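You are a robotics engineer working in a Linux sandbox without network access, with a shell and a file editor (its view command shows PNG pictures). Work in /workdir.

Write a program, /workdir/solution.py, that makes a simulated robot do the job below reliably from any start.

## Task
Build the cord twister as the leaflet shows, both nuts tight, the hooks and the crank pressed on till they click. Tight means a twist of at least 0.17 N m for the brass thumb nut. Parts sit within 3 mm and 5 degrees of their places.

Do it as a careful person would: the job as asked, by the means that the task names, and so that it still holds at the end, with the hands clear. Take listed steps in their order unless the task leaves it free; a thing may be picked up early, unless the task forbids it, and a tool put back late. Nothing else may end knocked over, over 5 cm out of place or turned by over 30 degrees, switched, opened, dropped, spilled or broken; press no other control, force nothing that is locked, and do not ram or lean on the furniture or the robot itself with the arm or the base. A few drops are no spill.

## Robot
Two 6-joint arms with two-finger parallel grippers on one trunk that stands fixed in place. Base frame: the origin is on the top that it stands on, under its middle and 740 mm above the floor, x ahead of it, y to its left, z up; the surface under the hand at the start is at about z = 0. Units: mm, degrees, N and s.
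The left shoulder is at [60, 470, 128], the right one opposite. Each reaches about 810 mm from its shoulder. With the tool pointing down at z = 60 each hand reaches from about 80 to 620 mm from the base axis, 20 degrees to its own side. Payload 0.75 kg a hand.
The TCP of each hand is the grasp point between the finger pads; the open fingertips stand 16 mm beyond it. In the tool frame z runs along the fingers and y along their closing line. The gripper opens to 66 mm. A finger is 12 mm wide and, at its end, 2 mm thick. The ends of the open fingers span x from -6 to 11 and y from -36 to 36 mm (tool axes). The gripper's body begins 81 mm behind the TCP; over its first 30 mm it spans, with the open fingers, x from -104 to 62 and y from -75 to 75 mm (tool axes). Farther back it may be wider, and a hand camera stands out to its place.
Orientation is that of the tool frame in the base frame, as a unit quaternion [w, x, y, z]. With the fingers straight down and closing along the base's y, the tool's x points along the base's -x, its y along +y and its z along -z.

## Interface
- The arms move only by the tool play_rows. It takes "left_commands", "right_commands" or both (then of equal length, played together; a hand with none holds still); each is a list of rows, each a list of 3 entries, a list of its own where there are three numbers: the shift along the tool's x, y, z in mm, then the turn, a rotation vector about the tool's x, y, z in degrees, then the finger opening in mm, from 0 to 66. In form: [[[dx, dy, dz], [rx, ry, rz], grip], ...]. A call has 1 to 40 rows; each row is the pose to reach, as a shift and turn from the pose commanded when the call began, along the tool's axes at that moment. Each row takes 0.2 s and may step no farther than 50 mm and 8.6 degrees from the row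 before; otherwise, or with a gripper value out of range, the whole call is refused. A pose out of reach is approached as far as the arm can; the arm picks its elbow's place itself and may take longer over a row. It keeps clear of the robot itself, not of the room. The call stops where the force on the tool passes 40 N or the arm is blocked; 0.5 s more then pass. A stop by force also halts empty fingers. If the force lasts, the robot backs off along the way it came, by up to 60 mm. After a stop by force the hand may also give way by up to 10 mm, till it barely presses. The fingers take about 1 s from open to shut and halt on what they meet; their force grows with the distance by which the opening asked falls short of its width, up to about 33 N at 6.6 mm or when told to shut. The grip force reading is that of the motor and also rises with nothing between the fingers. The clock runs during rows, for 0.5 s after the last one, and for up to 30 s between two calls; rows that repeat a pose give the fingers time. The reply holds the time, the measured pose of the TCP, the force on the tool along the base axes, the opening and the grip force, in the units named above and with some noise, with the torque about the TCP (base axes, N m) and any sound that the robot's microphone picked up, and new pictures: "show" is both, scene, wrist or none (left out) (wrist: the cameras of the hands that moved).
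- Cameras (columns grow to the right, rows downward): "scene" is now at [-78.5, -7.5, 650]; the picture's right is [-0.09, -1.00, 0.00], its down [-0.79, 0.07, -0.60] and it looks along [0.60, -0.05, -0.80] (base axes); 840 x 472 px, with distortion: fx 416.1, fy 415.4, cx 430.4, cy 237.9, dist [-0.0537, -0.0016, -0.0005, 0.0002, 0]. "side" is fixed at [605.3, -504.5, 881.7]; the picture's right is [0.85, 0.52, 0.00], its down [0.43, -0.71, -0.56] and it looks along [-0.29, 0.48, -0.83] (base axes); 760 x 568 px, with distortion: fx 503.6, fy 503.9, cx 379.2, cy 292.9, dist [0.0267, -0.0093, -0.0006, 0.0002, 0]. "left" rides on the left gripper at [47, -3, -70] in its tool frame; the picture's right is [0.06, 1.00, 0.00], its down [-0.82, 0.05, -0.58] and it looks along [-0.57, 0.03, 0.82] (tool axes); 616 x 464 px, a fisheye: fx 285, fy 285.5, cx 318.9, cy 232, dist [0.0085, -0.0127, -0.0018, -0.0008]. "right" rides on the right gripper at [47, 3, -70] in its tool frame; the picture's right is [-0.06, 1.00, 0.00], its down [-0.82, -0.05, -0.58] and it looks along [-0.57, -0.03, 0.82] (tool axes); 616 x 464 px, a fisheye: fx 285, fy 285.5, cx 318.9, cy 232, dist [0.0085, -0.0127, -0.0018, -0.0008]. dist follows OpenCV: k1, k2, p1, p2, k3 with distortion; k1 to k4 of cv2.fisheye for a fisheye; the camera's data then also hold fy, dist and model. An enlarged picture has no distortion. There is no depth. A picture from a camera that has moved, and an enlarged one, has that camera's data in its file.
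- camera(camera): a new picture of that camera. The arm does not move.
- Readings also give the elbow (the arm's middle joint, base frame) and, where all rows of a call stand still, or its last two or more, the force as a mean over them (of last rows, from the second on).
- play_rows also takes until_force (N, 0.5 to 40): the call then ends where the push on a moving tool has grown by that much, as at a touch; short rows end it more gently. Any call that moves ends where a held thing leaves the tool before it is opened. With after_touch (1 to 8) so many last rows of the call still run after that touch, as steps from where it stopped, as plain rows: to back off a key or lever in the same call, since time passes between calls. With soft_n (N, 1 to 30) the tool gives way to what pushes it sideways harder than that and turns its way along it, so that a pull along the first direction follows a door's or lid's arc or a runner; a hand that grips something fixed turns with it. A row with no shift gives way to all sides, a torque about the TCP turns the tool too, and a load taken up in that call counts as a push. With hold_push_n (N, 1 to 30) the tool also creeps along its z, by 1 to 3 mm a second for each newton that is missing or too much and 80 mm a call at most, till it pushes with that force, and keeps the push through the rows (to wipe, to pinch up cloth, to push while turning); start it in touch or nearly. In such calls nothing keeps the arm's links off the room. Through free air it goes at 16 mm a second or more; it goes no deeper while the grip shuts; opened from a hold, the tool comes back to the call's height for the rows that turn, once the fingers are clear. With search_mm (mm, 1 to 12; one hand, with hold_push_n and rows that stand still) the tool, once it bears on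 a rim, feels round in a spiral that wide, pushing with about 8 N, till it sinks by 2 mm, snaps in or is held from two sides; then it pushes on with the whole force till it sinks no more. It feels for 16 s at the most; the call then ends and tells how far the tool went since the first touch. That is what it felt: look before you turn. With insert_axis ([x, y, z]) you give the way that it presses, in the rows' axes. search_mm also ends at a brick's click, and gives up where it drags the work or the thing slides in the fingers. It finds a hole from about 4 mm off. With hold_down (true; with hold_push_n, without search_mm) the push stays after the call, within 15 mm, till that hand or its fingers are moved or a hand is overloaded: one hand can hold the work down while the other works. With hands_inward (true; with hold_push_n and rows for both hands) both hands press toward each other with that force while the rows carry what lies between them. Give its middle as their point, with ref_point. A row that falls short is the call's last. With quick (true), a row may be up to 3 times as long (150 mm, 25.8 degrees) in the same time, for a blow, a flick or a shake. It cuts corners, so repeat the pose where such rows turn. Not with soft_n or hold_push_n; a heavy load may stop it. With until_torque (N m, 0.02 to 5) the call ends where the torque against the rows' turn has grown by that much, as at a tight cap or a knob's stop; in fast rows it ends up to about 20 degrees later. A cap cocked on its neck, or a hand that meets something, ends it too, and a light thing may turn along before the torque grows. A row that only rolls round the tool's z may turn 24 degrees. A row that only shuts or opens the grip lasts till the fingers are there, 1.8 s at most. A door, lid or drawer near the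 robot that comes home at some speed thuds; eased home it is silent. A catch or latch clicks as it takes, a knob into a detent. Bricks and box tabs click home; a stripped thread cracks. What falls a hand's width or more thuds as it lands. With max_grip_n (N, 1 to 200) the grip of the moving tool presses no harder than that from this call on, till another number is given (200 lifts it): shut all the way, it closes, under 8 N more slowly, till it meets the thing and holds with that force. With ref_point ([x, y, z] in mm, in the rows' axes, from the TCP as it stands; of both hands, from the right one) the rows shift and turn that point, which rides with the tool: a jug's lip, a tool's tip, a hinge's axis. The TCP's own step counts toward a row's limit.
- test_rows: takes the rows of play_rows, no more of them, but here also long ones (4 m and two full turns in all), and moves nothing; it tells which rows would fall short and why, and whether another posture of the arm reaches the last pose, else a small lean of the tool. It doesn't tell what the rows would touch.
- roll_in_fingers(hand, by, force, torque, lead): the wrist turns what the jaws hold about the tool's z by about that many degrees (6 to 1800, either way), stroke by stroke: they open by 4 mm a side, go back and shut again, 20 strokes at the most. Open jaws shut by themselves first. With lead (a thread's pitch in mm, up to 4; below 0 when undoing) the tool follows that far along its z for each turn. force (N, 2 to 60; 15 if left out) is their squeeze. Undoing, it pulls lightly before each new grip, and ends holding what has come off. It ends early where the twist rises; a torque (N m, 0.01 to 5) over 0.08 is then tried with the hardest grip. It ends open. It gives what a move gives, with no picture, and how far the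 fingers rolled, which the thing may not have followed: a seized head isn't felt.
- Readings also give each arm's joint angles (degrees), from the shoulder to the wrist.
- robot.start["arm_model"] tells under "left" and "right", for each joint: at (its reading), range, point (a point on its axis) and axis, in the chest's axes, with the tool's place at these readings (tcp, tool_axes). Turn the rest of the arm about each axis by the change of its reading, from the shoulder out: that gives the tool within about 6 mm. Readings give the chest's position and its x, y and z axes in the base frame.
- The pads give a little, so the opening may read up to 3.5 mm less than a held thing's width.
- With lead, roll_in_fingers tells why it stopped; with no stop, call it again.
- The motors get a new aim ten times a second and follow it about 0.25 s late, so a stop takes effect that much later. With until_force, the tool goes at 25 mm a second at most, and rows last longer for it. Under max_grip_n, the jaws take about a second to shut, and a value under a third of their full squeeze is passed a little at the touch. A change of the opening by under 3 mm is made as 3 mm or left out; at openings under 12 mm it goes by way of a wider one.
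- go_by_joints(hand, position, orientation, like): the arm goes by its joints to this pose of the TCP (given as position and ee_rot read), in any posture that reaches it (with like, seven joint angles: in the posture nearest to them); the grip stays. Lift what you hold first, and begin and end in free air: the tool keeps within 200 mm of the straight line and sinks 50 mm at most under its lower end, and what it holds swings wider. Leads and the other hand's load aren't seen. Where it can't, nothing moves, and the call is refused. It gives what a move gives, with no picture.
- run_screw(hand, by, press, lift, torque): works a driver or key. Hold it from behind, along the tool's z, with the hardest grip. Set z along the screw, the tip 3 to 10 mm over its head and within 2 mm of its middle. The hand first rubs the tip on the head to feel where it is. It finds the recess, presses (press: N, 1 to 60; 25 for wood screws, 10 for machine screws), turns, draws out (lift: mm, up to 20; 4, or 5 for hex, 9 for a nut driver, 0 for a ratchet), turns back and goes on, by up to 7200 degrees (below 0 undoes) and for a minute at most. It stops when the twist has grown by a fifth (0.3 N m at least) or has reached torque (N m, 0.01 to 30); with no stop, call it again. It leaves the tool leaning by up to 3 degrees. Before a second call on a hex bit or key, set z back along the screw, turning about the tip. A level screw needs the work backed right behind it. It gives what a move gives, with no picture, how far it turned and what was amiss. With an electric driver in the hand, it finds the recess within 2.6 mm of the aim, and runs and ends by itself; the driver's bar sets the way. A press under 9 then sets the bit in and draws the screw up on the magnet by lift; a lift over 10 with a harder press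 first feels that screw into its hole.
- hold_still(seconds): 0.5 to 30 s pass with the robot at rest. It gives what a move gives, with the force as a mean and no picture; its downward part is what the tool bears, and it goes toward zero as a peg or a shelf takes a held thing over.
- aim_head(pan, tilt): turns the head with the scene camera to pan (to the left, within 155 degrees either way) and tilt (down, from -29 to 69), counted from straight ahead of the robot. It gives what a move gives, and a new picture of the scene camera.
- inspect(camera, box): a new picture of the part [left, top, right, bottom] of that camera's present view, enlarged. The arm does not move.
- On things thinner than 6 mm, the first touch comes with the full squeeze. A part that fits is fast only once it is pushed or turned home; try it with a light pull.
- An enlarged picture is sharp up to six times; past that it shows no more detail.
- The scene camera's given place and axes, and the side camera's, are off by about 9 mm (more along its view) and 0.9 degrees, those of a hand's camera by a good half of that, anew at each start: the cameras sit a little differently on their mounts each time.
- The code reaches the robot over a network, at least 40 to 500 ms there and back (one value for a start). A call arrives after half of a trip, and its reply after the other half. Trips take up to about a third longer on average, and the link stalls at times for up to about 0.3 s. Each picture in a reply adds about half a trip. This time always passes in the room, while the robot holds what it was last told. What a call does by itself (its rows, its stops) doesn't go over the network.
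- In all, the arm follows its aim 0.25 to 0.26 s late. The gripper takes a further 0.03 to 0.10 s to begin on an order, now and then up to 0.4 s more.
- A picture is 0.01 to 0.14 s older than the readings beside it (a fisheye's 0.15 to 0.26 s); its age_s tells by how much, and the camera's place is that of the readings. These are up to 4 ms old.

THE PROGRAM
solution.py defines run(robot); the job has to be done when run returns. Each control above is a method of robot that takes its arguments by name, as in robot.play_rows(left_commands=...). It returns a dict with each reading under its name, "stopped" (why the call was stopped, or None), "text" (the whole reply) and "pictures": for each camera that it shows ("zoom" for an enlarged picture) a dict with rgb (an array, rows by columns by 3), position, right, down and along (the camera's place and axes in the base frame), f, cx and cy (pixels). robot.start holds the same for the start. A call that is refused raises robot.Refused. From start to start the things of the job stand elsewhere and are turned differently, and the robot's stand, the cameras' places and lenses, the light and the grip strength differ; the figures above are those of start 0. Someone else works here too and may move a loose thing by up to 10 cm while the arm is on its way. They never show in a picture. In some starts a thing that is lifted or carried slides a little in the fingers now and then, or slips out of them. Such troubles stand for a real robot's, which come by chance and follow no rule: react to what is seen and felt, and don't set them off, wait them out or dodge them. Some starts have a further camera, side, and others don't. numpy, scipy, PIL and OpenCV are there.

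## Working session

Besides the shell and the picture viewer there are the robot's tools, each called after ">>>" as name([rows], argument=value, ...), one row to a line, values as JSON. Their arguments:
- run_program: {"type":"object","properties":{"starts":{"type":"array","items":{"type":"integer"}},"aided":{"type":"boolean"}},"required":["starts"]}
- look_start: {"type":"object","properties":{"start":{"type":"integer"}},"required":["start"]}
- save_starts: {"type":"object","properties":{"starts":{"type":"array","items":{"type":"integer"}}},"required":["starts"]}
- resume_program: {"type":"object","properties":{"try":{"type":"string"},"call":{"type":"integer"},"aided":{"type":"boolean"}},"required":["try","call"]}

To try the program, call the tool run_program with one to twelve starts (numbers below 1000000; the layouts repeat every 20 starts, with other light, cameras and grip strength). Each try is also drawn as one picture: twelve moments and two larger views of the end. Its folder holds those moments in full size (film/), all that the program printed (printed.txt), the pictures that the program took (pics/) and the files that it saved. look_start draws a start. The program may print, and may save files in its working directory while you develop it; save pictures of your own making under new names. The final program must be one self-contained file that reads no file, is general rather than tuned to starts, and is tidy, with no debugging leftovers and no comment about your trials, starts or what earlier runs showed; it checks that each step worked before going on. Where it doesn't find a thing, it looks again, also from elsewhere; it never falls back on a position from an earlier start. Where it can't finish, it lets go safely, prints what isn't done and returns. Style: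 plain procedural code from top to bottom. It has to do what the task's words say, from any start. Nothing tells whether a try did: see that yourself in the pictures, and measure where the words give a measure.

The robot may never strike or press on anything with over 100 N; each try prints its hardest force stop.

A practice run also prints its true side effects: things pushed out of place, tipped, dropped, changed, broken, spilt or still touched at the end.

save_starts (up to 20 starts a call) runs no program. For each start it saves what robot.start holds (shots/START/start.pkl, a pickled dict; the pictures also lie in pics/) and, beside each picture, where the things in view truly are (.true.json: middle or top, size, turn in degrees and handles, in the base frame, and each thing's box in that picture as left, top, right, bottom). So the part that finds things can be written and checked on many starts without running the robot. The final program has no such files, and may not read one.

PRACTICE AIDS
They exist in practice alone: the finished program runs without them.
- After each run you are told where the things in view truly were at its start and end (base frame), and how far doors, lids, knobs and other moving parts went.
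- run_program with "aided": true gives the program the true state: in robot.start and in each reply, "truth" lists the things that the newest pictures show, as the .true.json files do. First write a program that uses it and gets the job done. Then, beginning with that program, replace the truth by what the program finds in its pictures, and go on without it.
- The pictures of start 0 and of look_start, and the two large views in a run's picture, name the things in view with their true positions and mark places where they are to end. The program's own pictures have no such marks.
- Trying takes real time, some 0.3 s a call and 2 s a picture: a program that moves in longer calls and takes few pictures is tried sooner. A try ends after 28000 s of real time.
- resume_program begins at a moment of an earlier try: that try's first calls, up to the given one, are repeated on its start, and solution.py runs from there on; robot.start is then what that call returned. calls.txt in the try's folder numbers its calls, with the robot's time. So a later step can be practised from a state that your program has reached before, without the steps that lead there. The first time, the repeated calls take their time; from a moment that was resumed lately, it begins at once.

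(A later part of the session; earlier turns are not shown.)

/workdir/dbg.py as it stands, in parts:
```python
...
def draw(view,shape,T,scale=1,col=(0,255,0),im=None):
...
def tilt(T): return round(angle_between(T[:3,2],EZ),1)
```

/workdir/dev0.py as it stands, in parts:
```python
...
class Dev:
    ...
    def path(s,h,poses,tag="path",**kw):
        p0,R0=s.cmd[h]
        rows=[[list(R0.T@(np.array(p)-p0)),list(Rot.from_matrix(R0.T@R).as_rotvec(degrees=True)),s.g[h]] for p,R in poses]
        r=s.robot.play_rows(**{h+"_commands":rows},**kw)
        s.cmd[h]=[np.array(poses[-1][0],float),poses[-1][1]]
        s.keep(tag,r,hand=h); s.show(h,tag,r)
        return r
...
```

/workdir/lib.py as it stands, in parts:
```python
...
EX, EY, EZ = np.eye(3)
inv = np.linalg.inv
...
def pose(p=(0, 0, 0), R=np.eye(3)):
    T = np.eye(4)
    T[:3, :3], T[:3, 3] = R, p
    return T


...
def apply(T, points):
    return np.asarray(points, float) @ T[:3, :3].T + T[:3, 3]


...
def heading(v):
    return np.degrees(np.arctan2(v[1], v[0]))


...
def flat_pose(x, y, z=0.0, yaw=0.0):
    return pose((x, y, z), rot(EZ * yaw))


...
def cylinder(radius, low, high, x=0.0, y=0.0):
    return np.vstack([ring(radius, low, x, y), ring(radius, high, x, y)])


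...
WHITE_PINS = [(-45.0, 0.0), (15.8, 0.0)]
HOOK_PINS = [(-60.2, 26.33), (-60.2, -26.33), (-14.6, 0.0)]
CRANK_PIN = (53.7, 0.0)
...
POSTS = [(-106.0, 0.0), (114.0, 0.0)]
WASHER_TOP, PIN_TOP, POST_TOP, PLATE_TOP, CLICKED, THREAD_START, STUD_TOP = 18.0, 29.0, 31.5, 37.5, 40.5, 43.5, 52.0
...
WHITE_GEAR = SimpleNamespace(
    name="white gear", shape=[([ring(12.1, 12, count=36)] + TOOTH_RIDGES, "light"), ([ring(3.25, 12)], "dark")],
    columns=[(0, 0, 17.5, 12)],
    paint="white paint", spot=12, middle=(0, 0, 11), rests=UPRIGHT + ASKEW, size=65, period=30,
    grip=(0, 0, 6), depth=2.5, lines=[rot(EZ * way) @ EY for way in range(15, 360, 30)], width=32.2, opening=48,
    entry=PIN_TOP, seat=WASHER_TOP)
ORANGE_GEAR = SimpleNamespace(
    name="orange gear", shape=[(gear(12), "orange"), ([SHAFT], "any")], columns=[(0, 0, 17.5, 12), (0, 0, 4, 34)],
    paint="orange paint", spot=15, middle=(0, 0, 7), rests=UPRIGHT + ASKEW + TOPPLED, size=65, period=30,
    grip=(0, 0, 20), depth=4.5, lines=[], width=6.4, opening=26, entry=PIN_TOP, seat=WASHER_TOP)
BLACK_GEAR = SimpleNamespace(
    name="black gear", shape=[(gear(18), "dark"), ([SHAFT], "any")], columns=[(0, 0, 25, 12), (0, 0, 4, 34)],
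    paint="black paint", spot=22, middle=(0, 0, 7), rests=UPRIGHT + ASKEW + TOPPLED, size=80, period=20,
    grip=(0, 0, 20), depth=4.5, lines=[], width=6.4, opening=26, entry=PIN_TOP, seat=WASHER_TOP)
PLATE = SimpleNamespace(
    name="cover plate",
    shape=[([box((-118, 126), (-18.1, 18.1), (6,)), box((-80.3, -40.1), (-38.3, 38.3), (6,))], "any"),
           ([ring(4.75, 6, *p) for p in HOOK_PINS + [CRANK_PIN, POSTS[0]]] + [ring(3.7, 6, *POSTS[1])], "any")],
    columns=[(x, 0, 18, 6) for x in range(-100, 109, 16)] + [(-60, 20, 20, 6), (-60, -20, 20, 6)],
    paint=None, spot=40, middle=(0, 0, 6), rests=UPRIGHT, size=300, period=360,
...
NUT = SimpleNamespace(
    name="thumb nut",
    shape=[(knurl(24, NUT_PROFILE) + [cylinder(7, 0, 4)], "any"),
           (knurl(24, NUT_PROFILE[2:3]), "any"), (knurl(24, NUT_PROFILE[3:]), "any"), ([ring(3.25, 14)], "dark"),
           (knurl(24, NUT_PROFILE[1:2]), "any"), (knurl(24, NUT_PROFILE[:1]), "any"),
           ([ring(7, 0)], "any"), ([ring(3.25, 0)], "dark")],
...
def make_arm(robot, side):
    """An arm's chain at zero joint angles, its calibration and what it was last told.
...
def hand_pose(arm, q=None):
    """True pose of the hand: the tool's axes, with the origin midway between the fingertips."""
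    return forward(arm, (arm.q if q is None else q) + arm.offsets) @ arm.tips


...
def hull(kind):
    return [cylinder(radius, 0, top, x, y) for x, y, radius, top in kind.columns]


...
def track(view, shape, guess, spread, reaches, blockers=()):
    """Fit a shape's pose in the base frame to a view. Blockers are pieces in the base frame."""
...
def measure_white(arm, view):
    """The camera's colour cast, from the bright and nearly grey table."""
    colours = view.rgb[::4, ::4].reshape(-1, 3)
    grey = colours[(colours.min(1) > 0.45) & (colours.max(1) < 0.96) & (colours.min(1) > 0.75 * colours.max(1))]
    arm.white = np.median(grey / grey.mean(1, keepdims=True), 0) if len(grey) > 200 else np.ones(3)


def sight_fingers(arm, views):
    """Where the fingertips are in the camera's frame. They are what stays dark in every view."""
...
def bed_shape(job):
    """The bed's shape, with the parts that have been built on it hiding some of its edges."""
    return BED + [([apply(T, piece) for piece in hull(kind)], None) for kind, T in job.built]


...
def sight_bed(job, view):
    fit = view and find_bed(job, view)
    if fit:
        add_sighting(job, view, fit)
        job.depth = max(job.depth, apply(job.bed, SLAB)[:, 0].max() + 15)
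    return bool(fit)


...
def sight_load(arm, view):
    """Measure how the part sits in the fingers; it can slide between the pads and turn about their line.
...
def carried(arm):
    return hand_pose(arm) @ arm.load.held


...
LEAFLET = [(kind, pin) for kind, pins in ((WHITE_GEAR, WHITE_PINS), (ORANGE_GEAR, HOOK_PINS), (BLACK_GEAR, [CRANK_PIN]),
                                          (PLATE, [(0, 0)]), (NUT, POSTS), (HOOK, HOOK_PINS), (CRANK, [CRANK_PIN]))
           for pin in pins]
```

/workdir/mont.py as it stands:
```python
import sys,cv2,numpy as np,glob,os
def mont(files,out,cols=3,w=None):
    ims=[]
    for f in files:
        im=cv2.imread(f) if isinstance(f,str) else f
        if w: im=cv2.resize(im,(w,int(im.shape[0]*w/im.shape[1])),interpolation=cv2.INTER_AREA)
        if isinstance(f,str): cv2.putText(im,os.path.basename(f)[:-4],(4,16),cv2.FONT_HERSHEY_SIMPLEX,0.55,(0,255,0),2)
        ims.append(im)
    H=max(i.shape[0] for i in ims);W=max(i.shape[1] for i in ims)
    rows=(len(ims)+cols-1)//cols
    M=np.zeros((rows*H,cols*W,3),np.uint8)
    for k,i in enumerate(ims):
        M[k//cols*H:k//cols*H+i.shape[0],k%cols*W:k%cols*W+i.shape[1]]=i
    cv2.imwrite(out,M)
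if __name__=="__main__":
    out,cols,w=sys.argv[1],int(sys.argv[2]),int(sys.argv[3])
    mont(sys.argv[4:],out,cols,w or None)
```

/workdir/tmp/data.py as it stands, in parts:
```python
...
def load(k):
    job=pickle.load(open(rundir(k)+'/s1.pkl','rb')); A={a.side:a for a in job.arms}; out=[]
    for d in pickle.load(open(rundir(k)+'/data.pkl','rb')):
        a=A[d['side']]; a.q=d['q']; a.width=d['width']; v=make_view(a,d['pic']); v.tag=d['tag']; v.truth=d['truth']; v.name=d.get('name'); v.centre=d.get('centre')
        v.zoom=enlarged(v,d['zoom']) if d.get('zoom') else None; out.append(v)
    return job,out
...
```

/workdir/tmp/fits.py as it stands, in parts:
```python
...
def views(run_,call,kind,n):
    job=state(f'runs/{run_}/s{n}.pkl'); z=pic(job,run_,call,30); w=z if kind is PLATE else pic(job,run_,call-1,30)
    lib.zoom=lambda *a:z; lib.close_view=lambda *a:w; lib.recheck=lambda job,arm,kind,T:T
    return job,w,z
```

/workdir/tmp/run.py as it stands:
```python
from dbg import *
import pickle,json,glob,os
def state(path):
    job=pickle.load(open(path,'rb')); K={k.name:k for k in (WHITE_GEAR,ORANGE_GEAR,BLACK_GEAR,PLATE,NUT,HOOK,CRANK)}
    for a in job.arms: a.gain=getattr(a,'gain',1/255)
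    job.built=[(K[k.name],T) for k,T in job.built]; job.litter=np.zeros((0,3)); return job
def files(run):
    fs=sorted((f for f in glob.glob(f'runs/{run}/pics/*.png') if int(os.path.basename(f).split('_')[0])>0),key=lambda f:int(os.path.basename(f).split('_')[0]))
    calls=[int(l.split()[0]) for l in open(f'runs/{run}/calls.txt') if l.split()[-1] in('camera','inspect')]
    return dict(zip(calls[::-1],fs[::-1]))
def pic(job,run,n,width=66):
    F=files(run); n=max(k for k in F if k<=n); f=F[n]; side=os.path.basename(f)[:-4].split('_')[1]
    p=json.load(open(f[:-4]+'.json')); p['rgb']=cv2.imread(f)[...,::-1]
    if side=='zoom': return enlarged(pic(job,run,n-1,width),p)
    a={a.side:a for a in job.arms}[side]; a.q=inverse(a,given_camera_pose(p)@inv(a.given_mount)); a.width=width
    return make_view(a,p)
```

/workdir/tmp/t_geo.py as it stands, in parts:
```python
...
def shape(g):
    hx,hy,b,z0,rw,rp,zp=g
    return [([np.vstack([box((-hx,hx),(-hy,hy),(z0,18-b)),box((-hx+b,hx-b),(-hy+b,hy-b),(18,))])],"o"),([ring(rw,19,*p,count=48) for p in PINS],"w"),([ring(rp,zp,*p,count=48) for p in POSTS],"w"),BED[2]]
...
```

```bash
cd /workdir && cat src/35_track.py src/45_find.py
```

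```text
def make_view(arm, picture):
    rgb = cv2.GaussianBlur(picture["rgb"].astype(np.float32), (0, 0), 0.6) * arm.gain
    return SimpleNamespace(arm=arm, lens=picture, rgb=rgb, q=arm.q.copy(), width=arm.width, channels={}, mask=None)


def look(arm):
    """A picture from the hand's camera, once the arm has come to rest."""
    rest(arm)
    return make_view(arm, arm.robot.camera(camera=arm.side)["pictures"][arm.side])


def enlarged(view, picture):
    """An enlarged picture as a view of its own, at half size, in the frame of the view that it is from."""
    turn = given_camera_pose(view.lens)[:3, :3].T @ given_camera_pose(picture)[:3, :3]
    lens = dict(f=picture["f"] / 2, cx=picture["cx"] / 2 - 0.25, cy=picture["cy"] / 2 - 0.25, turn=turn)
    rgb = cv2.resize(np.float32(picture["rgb"]) * view.arm.gain, None, fx=0.5, fy=0.5, interpolation=cv2.INTER_AREA)
    grid = np.stack(np.meshgrid(np.arange(rgb.shape[1]), np.arange(rgb.shape[0])), -1)
    mask = sample(free_mask(view), pixels(view.lens, rays(lens, grid)))
    mask = cv2.erode(mask, np.ones((5, 5)), borderValue=0)
    return SimpleNamespace(arm=view.arm, lens=lens, rgb=rgb, q=view.q, channels={}, mask=mask)


def zoom(view, point, size):
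    """A closer view of what lies within size / 2 of a point; the arm must not have moved since the view."""
    local = apply(inv(camera_pose(view)), point)
    half = np.clip(size / 2 / norm(local) * view.lens["f"], 55, 200)
    height, width = view.rgb.shape[:2]
    u, v = np.clip(pixels(view.lens, local), half, [width - 1 - half, height - 1 - half])
    frame = [int(u - half), int(v - half), int(u + half), int(v + half)]
    return enlarged(view, view.arm.robot.inspect(camera=view.arm.side, box=frame)["pictures"]["zoom"])


def camera_pose(view):
    return forward(view.arm, view.q + view.arm.offsets) @ view.arm.mount


def ramp(value, none, full):
    return np.clip((value - none) / (full - none), 0, 1)


def channel(view, name):
    """How much each pixel looks like a material; an edge of it is a step of about one."""
    if name not in view.channels:
        r, g, b = np.moveaxis(view.rgb / view.arm.white, -1, 0)
        warm, yellow = np.log((r + 0.03) / (g + 0.03)), np.log((g + 0.03) / (b + 0.03))
        formula = {
            "any": lambda: view.rgb / 0.35,
            "dark": lambda: -np.minimum(view.rgb.max(2), 0.65) / 0.4,
            "light": lambda: view.rgb[..., 1] / 0.2,
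            "bed": lambda: (b - 2 * r) / 0.55,
            "steel": lambda: (view.rgb[..., 0] - 0.6 * view.rgb[..., 2]) / 0.2,
            "orange": lambda: (r - 0.8 * g - 0.9 * b) / 0.4,
            "red": lambda: (r - 1.6 * g) / 0.5,
            "blue paint": lambda: ramp((b - r) / (r + g + b + 0.15), 0.01, 0.11),
            "orange paint": lambda: ramp(warm, 0.3, 0.48) * ramp(yellow, 0.1, 0.3),
            "red paint": lambda: ramp(warm, 0.6, 0.9) * ramp(yellow, 0.4, 0.2),
            "white paint": lambda: ramp(np.abs(warm + yellow), 0.35, 0.2) * ramp(g, 0.4, 0.6),
            "black paint": lambda: (ramp(np.abs(warm + yellow + 0.05), 0.3, 0.2)
                                    * ramp(r / np.percentile(r, 85), 0.66, 0.45)),
            "brass": lambda: ramp(yellow - 1.2 * warm, 0.25, 0.5) * ramp(warm, -0.3, -0.15)}
        view.channels[name] = formula[name]().astype(np.float32)
    return view.channels[name]


def free_mask(view):
    """Pixels that show the room: neither the fingers nor the rim of the lens."""
    if view.mask is None:
        mask = np.zeros(view.rgb.shape[:2], np.uint8)
        cv2.circle(mask, (round(view.lens["cx"]), round(view.lens["cy"])), 300, 1, -1)
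        for side in (1, -1):
            corners = apply(view.arm.fingers.pose, (FINGER + [0, view.width / 2, 0]) * [1, side, 1])
            border = np.vstack([np.linspace(a, b, 8) for a, b in zip(corners, np.roll(corners, -1, 0))])
            cv2.fillPoly(mask, [pixels(view.lens, border).round().astype(np.int32)], 0)
        view.mask = cv2.erode(mask, np.ones((5, 5)), borderValue=0)
    return view.mask


def outline(pieces, covers, blockers, eye, spacing):
    """Points on the outline of a union of convex pieces as seen from eye, and its direction there.
    Covers hide what lies behind them, blockers also what is seen just beside them."""
    facing = turn_onto(unit(unit(np.vstack(pieces) - eye).mean(0)), EZ)

    def flat(points):
        local = (points - eye) @ facing.T
        return local[:, :2] / np.maximum(local[:, 2:], 1.0)

    hulls = [p[cv2.convexHull(flat(p).astype(np.float32), returnPoints=False)[:, 0]]
             for p in pieces + covers + blockers]
    margins = [0.001] * len(pieces) + [0.003] * len(covers) + [0.008] * len(blockers)
    points, tangents, owners = [], [], []
    for index, rim in enumerate(hulls[:len(pieces)]):
        edges = np.roll(rim, -1, 0) - rim
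        ends = np.cumsum(norm(edges, axis=1))
        along = np.arange(spacing / 2, ends[-1], spacing)
        edge = np.searchsorted(ends, along)
        points.append(rim[edge] + edges[edge] - unit(edges[edge]) * (ends[edge] - along)[:, None])
        tangents.append(unit(edges[edge]))
        owners.append(np.full(len(edge), index))
    points, tangents, owners = np.vstack(points), np.vstack(tangents), np.concatenate(owners)
    seen, where = np.ones(len(points), bool), flat(points)
    for index, corners in enumerate(map(flat, hulls)):
        outward = unit((np.roll(corners, -1, 0) - corners)[:, ::-1] * [1, -1])
        distance = (where @ outward.T - (corners * outward).sum(1)).max(1)
        seen &= (owners == index) | (distance > margins[index])
    return points[seen], tangents[seen]


def find_edges(image, uv, normals, reach):
    """How far along each normal the picture steps down most, and by how much."""
    steps = np.arange(-reach - 2, reach + 2.1, 0.5)
    probes = uv[:, None] + normals[:, None] * steps[:, None]
    across = normals[:, None, ::-1] * [1, -1]
    profile = sum(sample(image, probes + k * across) for k in (-0.8, 0, 0.8)) / 3
    drop, steps = profile[:, :-4] - profile[:, 4:], steps[2:-2]
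    drop = norm(drop, axis=2) if drop.ndim == 3 else drop
    best = np.clip((drop * np.exp(-0.35 * (steps / reach) ** 2)).argmax(1), 1, len(steps) - 2)
    before, peak, after = (drop[np.arange(len(uv)), best + k] for k in (-1, 0, 1))
    between = np.clip(0.5 * (before - after) / np.minimum(before - 2 * peak + after, -1e-6), -1, 1)
    return steps[best] + 0.5 * between, peak


def project_edges(view, T, points, tangents):
    """Pixels and outward normals of outline points, for a pose T in the camera's frame."""
    uv = pixels(view.lens, apply(T, points))
    along = unit(pixels(view.lens, apply(T, points + 0.05 * tangents)) - uv)
    return uv, along[:, ::-1] * [1, -1]


def fit_edges(view, edges_of, guess, spread, reaches, mask=None):
    """Refine a pose in the camera's frame till the edges that edges_of(pose) gives lie on the picture's."""
    T, prior = guess, inv(spread) if np.ndim(spread) == 2 else np.diag(1 / np.square(spread))
    magnification = view.lens["f"] / 285
    for reach in np.array(reaches) * magnification:
        found = []
        for points, tangents, name in edges_of(T):
            uv, normals = project_edges(view, T, points, tangents)
            free = np.ones(len(uv), bool) if mask is None or not len(uv) else sample(mask, uv) > 0
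            if free.any():
                points, uv, normals = points[free], uv[free], normals[free]
                shift, strength = find_edges(channel(view, name), uv, normals, reach)
                found.append((points, uv + normals * shift[:, None], normals, strength, np.full(len(uv), name)))
        if not found:
            return SimpleNamespace(pose=guess, information=np.zeros((6, 6)), support=0.0, count=0, score=0.0, layers={})
        points, targets, normals, strength, names = (np.concatenate(column) for column in zip(*found))
        for _ in range(4):
            errors = [((pixels(view.lens, apply(T @ twist(step), points)) - targets) * normals).sum(1)
                      for step in np.vstack([np.zeros(6), np.eye(6) * 0.01])]
            error, jacobian = errors[0], (np.array(errors[1:]) - errors[0]).T / 0.01
            scale = max(reach / 4, 0.5)
            weight = np.clip(strength / 0.2 - 0.4, 0, 1) / (1 + (error / scale) ** 2) / (2 * scale) ** 2
            information = jacobian.T @ (jacobian * weight[:, None])
            T = T @ twist(-np.linalg.solve(information + prior,
                                           jacobian.T @ (error * weight) + prior @ untwist(inv(guess) @ T)))
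        support = (np.abs(error) < max(1.0, 0.7 * magnification)) & (strength > 0.12)
    return SimpleNamespace(pose=T, information=information, support=support.mean(), count=int(support.sum()),
                           score=(support * ramp(strength, 0, 0.35) - 0.3).sum(),
                           layers={name: support[names == name].mean() for name in set(names)})


def spread_about(T, frame, spread):
    """Covariance of a pose T that may be off by `spread` along and about the axes of another frame."""
    link = inv(T) @ frame
    slopes = np.array([untwist(link @ twist(0.01 * step) @ inv(link)) / 0.01 for step in np.eye(6)]).T
    return slopes @ np.diag(np.square(spread)) @ slopes.T


def track(view, shape, guess, spread, reaches, blockers=()):
    """Fit a shape's pose in the base frame to a view. Blockers are pieces in the base frame."""
    camera = camera_pose(view)

    def edges_of(T):
        eye = inv(T)[:3, 3]
        covers, hiding, edges = [], [apply(inv(camera @ T), p) for p in blockers], []
        for pieces, name in shape[::-1]:
            facing = 1 if pieces[0][0, 2] >= shape[0][0][0][:, 2].mean() else -1
            if np.ptp(pieces[0][:, 2]) == 0 and facing * unit(eye - pieces[0][0])[2] < 0.25:
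                continue
            if name:
                edges.append((*outline(pieces, covers, hiding, eye, norm(eye) * 3 / view.lens["f"]), name))
            (covers if name else hiding).extend(pieces)
        return edges

    fit = fit_edges(view, edges_of, inv(camera) @ guess, spread, reaches, free_mask(view))
    fit.in_camera, fit.pose = fit.pose, camera @ fit.pose
    return fit


# ---------------------------------------------------------------- finding parts

SURVEY = [(330, 300), (140, 150), (430, 400), (330, 30), (470, 170), (250, 430)]
STANDS = [(18, 0, 110), (60, 470, 125), (60, -470, 125)]
LOOSE_SPREAD = (3, 3, 3, 12, 12, 12)
PLATE_SPREAD = (4, 4, 4, 3, 3, 3)


def best_fit(view, kind, guesses, pivot, spread, blockers=()):
    """The best fit of a part from several guesses and from nudges of the best; spread is about a frame on the part."""
    def fit(T, reaches):
        return track(view, kind.shape, T, spread_about(T, T @ pivot, spread), reaches, blockers)

    nudges = [pivot @ twist(way * step) @ inv(pivot)
              for step in np.diag(spread) if step.max() > 2 for way in (1.2, -1.2)]
    best = max((fit(T, (7, 5, 3, 2, 1.5, 1)) for T in guesses), key=lambda f: f.score)
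    for _ in range(3):
        rival = max((fit(best.pose @ nudge, (4, 3, 2, 1.5, 1, 1)) for nudge in nudges), key=lambda f: f.score)
        if rival.score < best.score + 1:
            break
        best = rival
    return best


def closer(view, kind, point):
    return view if kind is PLATE else zoom(view, point, kind.size)


def litter(view, kind, T):
    """Points round a part at which the view shows other things: pegs, rims and its neighbours."""
    middle = apply(T, kind.middle)
    grid = level_grid(middle - 45, middle + 45, middle[2] - 2, 0.5)
    colours, sharpness = from_above(view, "any", grid)
    own = covered(view, [apply(T, piece) for piece in hull(kind)], grid) | (sharpness == 0)
    free = (cv2.dilate(own, np.ones((7, 7))) == 0)[..., None] * np.ones(3)
    fine, coarse = (cv2.GaussianBlur(np.log(colours + 0.2) * free, (0, 0), blur)
                    / (cv2.GaussianBlur(free, (0, 0), blur) + 1e-6) for blur in (1, 2.5))
    return grid[norm((fine - coarse) * free, axis=2) > 0.07]


def laid_level(view, kind, fit):
    """One view hardly tells the slope of a part on its side; it lies level unless that fits much worse."""
    frame = pose(apply(fit.pose, kind.middle), rot(EZ * heading(fit.pose[:, 2])))
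    if angle_between(fit.pose[:3, 2], frame[:3, 0]) > 15:
        return fit.pose
    T = anchored(kind.middle, frame[:3, 3], turn_onto(fit.pose[:3, 2], frame[:3, 0]) @ fit.pose[:3, :3])
    rival = track(view, kind.shape, T, spread_about(T, frame, (3, 3, 3, 6, 0.2, 6)), (7, 5, 3, 2, 1.5, 1))
    return rival.pose if rival.score > 0.72 * fit.score else fit.pose


def fit_part(job, view, kind, *groups):
    """The pose of a part that lies free, from groups of guesses along one line of sight; None if it isn't there.
    Where it may lie in any way, the best fit is also tried end for end."""
    view, fits = closer(view, kind, apply(groups[0][0], kind.middle)), []
    pivot, spread = pose(kind.middle), PLATE_SPREAD if kind is PLATE else LOOSE_SPREAD
    pieces = [apply(job.bed @ T, piece) for other, T in job.built for piece in hull(other)]
    for guesses in groups:
        blockers = [piece for piece in pieces if piece[:, 2].max() > apply(guesses[0], kind.middle)[2] + 3]
        fits.append(best_fit(view, kind, guesses, pivot, spread, blockers))
        if (kind is NUT or kind is HOOK) and len(guesses) == len(kind.rests):
            flipped = [fits[-1].pose @ pivot @ pose(R=rot(180 * axis)) @ inv(pivot) for axis in (EX, EY)]
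            fits.append(best_fit(view, kind, flipped, pivot, spread, blockers))
    fit = max(fits, key=lambda f: f.score)
    if fit.support < 0.55 or fit.score < 32:
        return None
    job.depth = max(job.depth, apply(fit.pose, kind.middle)[0] + 15)
    job.litter = litter(view, kind, fit.pose)
    return laid_level(view, kind, fit)


def off_table(grid):
    stands = [norm(grid[..., :2] - [x, y], axis=2) < radius for x, y, radius in STANDS]
    return np.any(stands, 0) | (np.abs(grid[..., 1]) > 560)


def suspects(job, view, kind, centre, reach, least):
    """Guesses at the loose parts of a kind that a view shows round a centre, the likeliest first."""
    low, high = np.array(centre[:2]) - reach, np.array(centre[:2]) + reach
    if kind is PLATE:
        T, score = match_flat(view, kind.shape, level_grid(low - 100, high + 100, 20, 3))
        return [shifted(T, 14 * EZ)] if score > least + 0.1 else []
    grid = level_grid(low, high, 13, 1.25)
    built = [apply(job.bed @ T, piece) for other, T in job.built if other.paint == kind.paint for piece in hull(other)]
    score = likeness(view, kind, grid) * (from_above(view, kind.paint, grid)[1] > 0.35)
    score[off_table(grid) | (covered(view, built, grid) > 0)] = 0
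    guesses = []
    while score.max() > least and len(guesses) < 4:
        point = grid[np.unravel_index(score.argmax(), score.shape)]
        guesses.append(pose(point - kind.middle))
        score[norm(grid - point, axis=2) < kind.spot + 12] = 0
    return guesses


def on_bed(job, point):
    return np.all(np.abs(apply(inv(job.bed), point)[:2]) < SLAB.max(0)[:2] + 8)


def close_view(job, arm, kind, point, turn=0):
    return look_at(job, arm, point, 260 if kind is PLATE else 150, heading(arm.points[1] - point) + turn, 5)


def examine(job, arm, kind, guess, turn):
    """Look closely at a suspect and try every way in which the part may lie there."""
    point = apply(guess, kind.middle)
    view = close_view(job, arm, kind, point, turn)
    guesses = view and suspects(job, view, kind, point, 65, 0.2)
    if not guesses:
        return None
    guess = min(guesses[:2], key=lambda T: norm(apply(T, kind.middle) - point))
    eye, point = camera_pose(view)[:3, 3], apply(guess, kind.middle)
    heights = [point[2], 28, 40, 52] if on_bed(job, point) else [point[2]]
    places = [eye + (point - eye) * (eye[2] - z) / (eye[2] - point[2]) for z in heights]
    T = fit_part(job, view, kind, *([anchored(kind.middle, p, guess[:3, :3] @ R) for R in kind.rests] for p in places))
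    return recheck(job, arm, kind, T) if T is not None and on_bed(job, T[:3, 3]) else T


def recheck(job, arm, kind, T):
    """The pose of a part that should be near T, or None. On the bed, it has gone along wherever that has."""
    local, riding = inv(job.bed) @ T, on_bed(job, T[:3, 3])
    for turn in (0, 60, -60):
        view = close_view(job, arm, kind, apply(T, kind.middle), turn)
        if view and riding:
            if follow_bed(job, view, [apply(T, piece) for piece in hull(kind)]) is None:
                view = seek_bed(job, arm) and close_view(job, arm, kind, apply(job.bed @ local, kind.middle), turn)
        found = fit_part(job, view, kind, [job.bed @ local, T] if riding else [T]) if view else None
        if found is not None:
            return found


def find(job, kind, first_arm, hint=None):
    """The pose of a loose part: round the hint if there is one, then all over the table, ever less choosily."""
    arms = sorted(job.arms, key=lambda arm: arm is not first_arm)
    places = [(arm, (x, y * arm.sign, 12)) for arm in arms for x, y in SURVEY]
    if hint is not None:
        places.insert(0, (job.arms[int(hint[1] < 0)], (*hint[:2], 12)))
    for least, turn in ((0.4, 0), (0.2, 60), (0.2, -60)):
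        tried = []
        for arm, target in places:
            view = look_at(job, arm, target, 330, 180 + turn / 2)
            guesses = suspects(job, view, kind, target, 260, least) if view else []
            for guess in sorted(guesses, key=lambda T: hint is not None and norm(T[:2, 3] - hint[:2])):
                if all(norm(guess[:2, 3] - point) > 15 for point in tried):
                    tried.append(guess[:2, 3])
                    T = examine(job, arm, kind, guess, turn)
                    if T is not None:
                        return T
```

```bash
cd /workdir && cat dbg.py | head -40; cat kin.py | head -5; ls runs/058_start46 | head -30; ls runs/060_start5001/pics | head -12; nproc; free -g | head -2; df -h /workdir | tail -1
```

```text
from lib import *
from mont import mont
np.set_printoptions(precision=2,suppress=True,linewidth=200)
def draw(view,shape,T,scale=1,col=(0,255,0),im=None):
    if im is None: im=cv2.resize((np.clip(view.rgb,0,1)[...,::-1]*255).astype(np.uint8),None,fx=scale,fy=scale,interpolation=cv2.INTER_CUBIC)
    C=inv(camera_pose(view))@T; eye=inv(C)[:3,3]; hid=[]; m=free_mask(view)
    for ps,n in shape[::-1]:
        if np.ptp(ps[0][:,2])==0 and unit(eye-ps[0][0])[2]<.25: continue
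        P=outline(ps,hid,[],eye,norm(eye)*3/view.lens["f"])[0] if n else []; hid=hid+ps
        if not len(P): continue
        uv=pixels(view.lens,apply(C,P)); ok=sample(m,uv)>0
        for p in uv[ok]: cv2.circle(im,tuple(((p+.5)*scale-.5).round().astype(int)),0 if scale<1.5 else 1,col,-1)
    return im
def tilt(T): return round(angle_between(T[:3,2],EZ),1)
import numpy as np
from scipy.spatial.transform import Rotation as Rot
def R_of(q): return Rot.from_quat([q[1],q[2],q[3],q[0]]).as_matrix()
def rv(v): return Rot.from_rotvec(v,degrees=True).as_matrix()
def rlog(R): return Rot.from_matrix(R).as_rotvec(degrees=True)
calls.txt
film
film.png
pics
printed.txt
s0.pkl
s1.pkl
s10.pkl
s11.pkl
s12.pkl
s13.pkl
s2.pkl
s3.pkl
s4.pkl
s5.pkl
s6.pkl
s7.pkl
s8.pkl
s9.pkl
solution.py
trace.txt
000_left.json
000_left.png
000_right.json
000_right.png
000_scene.json
000_scene.png
000_side.json
000_side.png
006_left.json
006_left.png
010_left.json
010_left.png
2
               total        used        free      shared  buff/cache   available
Mem:               3           0           3           0           0           3
/dev/vda        252G   17G   65G  21% /
```

>>> save_starts(starts=[5001,5023,5045,5067,5089,5111,5133,5155,5177,5199,4000,4022,4044,4066,4088,4110,4132,4154,4176,4198])

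```text
shots/5001: start.pkl, pics/000_scene.true.json, pics/000_right.true.json, pics/000_left.true.json, pics/000_side.true.json
shots/5023: start.pkl, pics/000_scene.true.json, pics/000_right.true.json, pics/000_left.true.json, pics/000_side.true.json
shots/5045: start.pkl, pics/000_scene.true.json, pics/000_right.true.json, pics/000_left.true.json, pics/000_side.true.json
shots/5067: start.pkl, pics/000_scene.true.json, pics/000_right.true.json, pics/000_left.true.json, pics/000_side.true.json
shots/5089: start.pkl, pics/000_scene.true.json, pics/000_right.true.json, pics/000_left.true.json, pics/000_side.true.json
shots/5111: start.pkl, pics/000_scene.true.json, pics/000_right.true.json, pics/000_left.true.json, pics/000_side.true.json
shots/5133: start.pkl, pics/000_scene.true.json, pics/000_right.true.json, pics/000_left.true.json, pics/000_side.true.json
shots/5155: start.pkl, pics/000_scene.true.json, pics/000_right.true.json, pics/000_left.true.json, pics/000_side.true.json
shots/5177: start.pkl, pics/000_scene.true.json, pics/000_right.true.json, pics/000_left.true.json, pics/000_side.true.json
shots/5199: start.pkl, pics/000_scene.true.json, pics/000_right.true.json, pics/000_left.true.json, pics/000_side.true.json
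shots/4000: start.pkl, pics/000_scene.true.json, pics/000_right.true.json, pics/000_left.true.json, pics/000_side.true.json
shots/4022: start.pkl, pics/000_scene.true.json, pics/000_right.true.json, pics/000_left.true.json, pics/000_side.true.json
shots/4044: start.pkl, pics/000_scene.true.json, pics/000_right.true.json, pics/000_left.true.json, pics/000_side.true.json
shots/4066: start.pkl, pics/000_scene.true.json, pics/000_right.true.json, pics/000_left.true.json, pics/000_side.true.json
shots/4088: start.pkl, pics/000_scene.true.json, pics/000_right.true.json, pics/000_left.true.json, pics/000_side.true.json
shots/4110: start.pkl, pics/000_scene.true.json, pics/000_right.true.json, pics/000_left.true.json, pics/000_side.true.json
shots/4132: start.pkl, pics/000_scene.true.json, pics/000_right.true.json, pics/000_left.true.json, pics/000_side.true.json
shots/4154: start.pkl, pics/000_scene.true.json, pics/000_right.true.json, pics/000_left.true.json, pics/000_side.true.json
shots/4176: start.pkl, pics/000_scene.true.json, pics/000_right.true.json, pics/000_left.true.json, pics/000_side.true.json
shots/4198: start.pkl, pics/000_scene.true.json, pics/000_right.true.json, pics/000_left.true.json, pics/000_side.true.json
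```

```bash
cd /workdir && cat > tmp/off.py <<'EOF'
from run import *
import sys
def offline(run_):
    cache=f'runs/{run_}/off.pkl'
    if os.path.exists(cache): return state(cache)
    st=pickle.load(open(f'shots/{run_.split("start")[1]}/start.pkl','rb'))
    robot=SimpleNamespace(start=st)
    job=SimpleNamespace(arms=[make_arm(robot,s) for s in ("left","right")],sightings=[],beds=[],bed=None,built=[],top=STUD_TOP,depth=470.,litter=np.zeros((0,3)),taken=np.zeros((0,3)))
    F=files(run_); ns=sorted(F); views=[]
    for k,arm in enumerate(job.arms):
        views+=[pic(job,run_,n) for n in ns[3*k:3*k+3]]
        measure_white(arm,views[-3]); arm.fingers=sight_fingers(arm,views[-3:]); arm.mount=arm.tips@inv(arm.fingers.pose)
    for v in views: sight_bed(job,v)
    for n in ns[6:18]: sight_bed(job,pic(job,run_,n))
    for a in job.arms: a.robot=None; a.reply=None
    pickle.dump(job,open(cache,'wb')); return job
EOF
cat > tmp/p1.py <<'EOF'
from off import *
import lib
R='060_start5001'; job=offline(R); print(job.bed[:3,3],heading(job.bed[:,0]),len(job.sightings),[a.offsets for a in job.arms])
for kind,pin in LEAFLET[:8] if 'LEAFLET' in globals() else []: pass
job.built=[(k,flat_pose(*p,k.seat,0)) for k,ps in ((WHITE_GEAR,WHITE_PINS),(ORANGE_GEAR,HOOK_PINS),(BLACK_GEAR,[CRANK_PIN]),(PLATE,[(0,0)])) for p in ps]+[(NUT,flat_pose(*POSTS[0],PLATE_TOP,0))]
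arm=job.arms[1]; ims=[]
job.bed=flat_pose(373.5,97,0,-88.7)
for n in (544,552,564,568):
    v=pic(job,R,n,22.9 if n<560 else 34); z=pic(job,R,n+1,22.9 if n<560 else 34); H=hand_pose(arm); bl=[]
    if n<560:
        if arm.load is None: arm.load=SimpleNamespace(kind=NUT,held=inv(H)@pose(H[:3,3]-4*EZ))
        lib.closer=lambda *a:z
        sight_load(arm,v); T=carried(arm); bl=[apply(T,p) for p in hull(NUT)]
        print(n,'hand',H[:3,3],'nut',T[:3,3],tilt(T),'grip in hand',apply(arm.load.held,NUT.grip))
    fit=track(v,bed_shape(job),job.bed,(2,2,1,.3,.3,1),(6,4,3,2),bl)
    print(n,'bed',fit.pose[:3,3],heading(fit.pose[:,0]),tilt(fit.pose),'post',apply(fit.pose,(*POSTS[1],52)),fit.support,fit.count)
    ims.append(draw(v,bed_shape(job)+[([cylinder(3,31,52,*POSTS[1])],'any')],fit.pose))
    im=draw(z,[([cylinder(3,37.5,52,*POSTS[1])],'any')],fit.pose,464/z.rgb.shape[0])
    if n<560: im=draw(z,NUT.shape,T,464/z.rgb.shape[0],(0,0,255),im)
    ims.append(im)
cv2.imwrite('tmp/m.png',np.vstack([np.hstack([cv2.resize(i,(464,464)) if i.shape[1]<500 else i[:,60:560] for i in ims[k:k+4]]) for k in (0,4)]))
EOF
time ./py tmp/p1.py
```

```text
[376.5  93.7   0. ] -90.1810667931123 17 [array([ 0.81,  0.13, -0.25, -0.82, -0.99,  0.99]), array([-1.61, -0.34,  0.8 ,  2.15,  1.69, -3.2 ])]
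544 hand [375.55 -21.95  89.38] nut [375.85 -20.61  87.86] 0.6 grip in hand [-1.24  0.36 -7.49]
544 bed [373.03  94.86  -0.27] -89.12155833619278 0.1 post [374.81 -19.17  51.65] 0.9842931937172775 188
552 hand [374.78 -19.91  63.06] nut [375.04 -18.59  61.57] 0.7 grip in hand [-1.2   0.36 -7.51]
552 bed [372.53  95.21   0.06] -89.07875926881105 0.1 post [374.36 -18.88  51.83] 0.965 193
564 bed [373.26  94.26  -0.04] -89.12508518209057 0.1 post [375.02 -19.79  51.83] 0.9852941176470589 201
568 bed [373.94  94.85  -0.47] -89.14597025202538 0.1 post [375.59 -19.17  51.45] 0.9857142857142858 207
real	0m10.600s
user	0m10.487s
sys	0m0.123s
```

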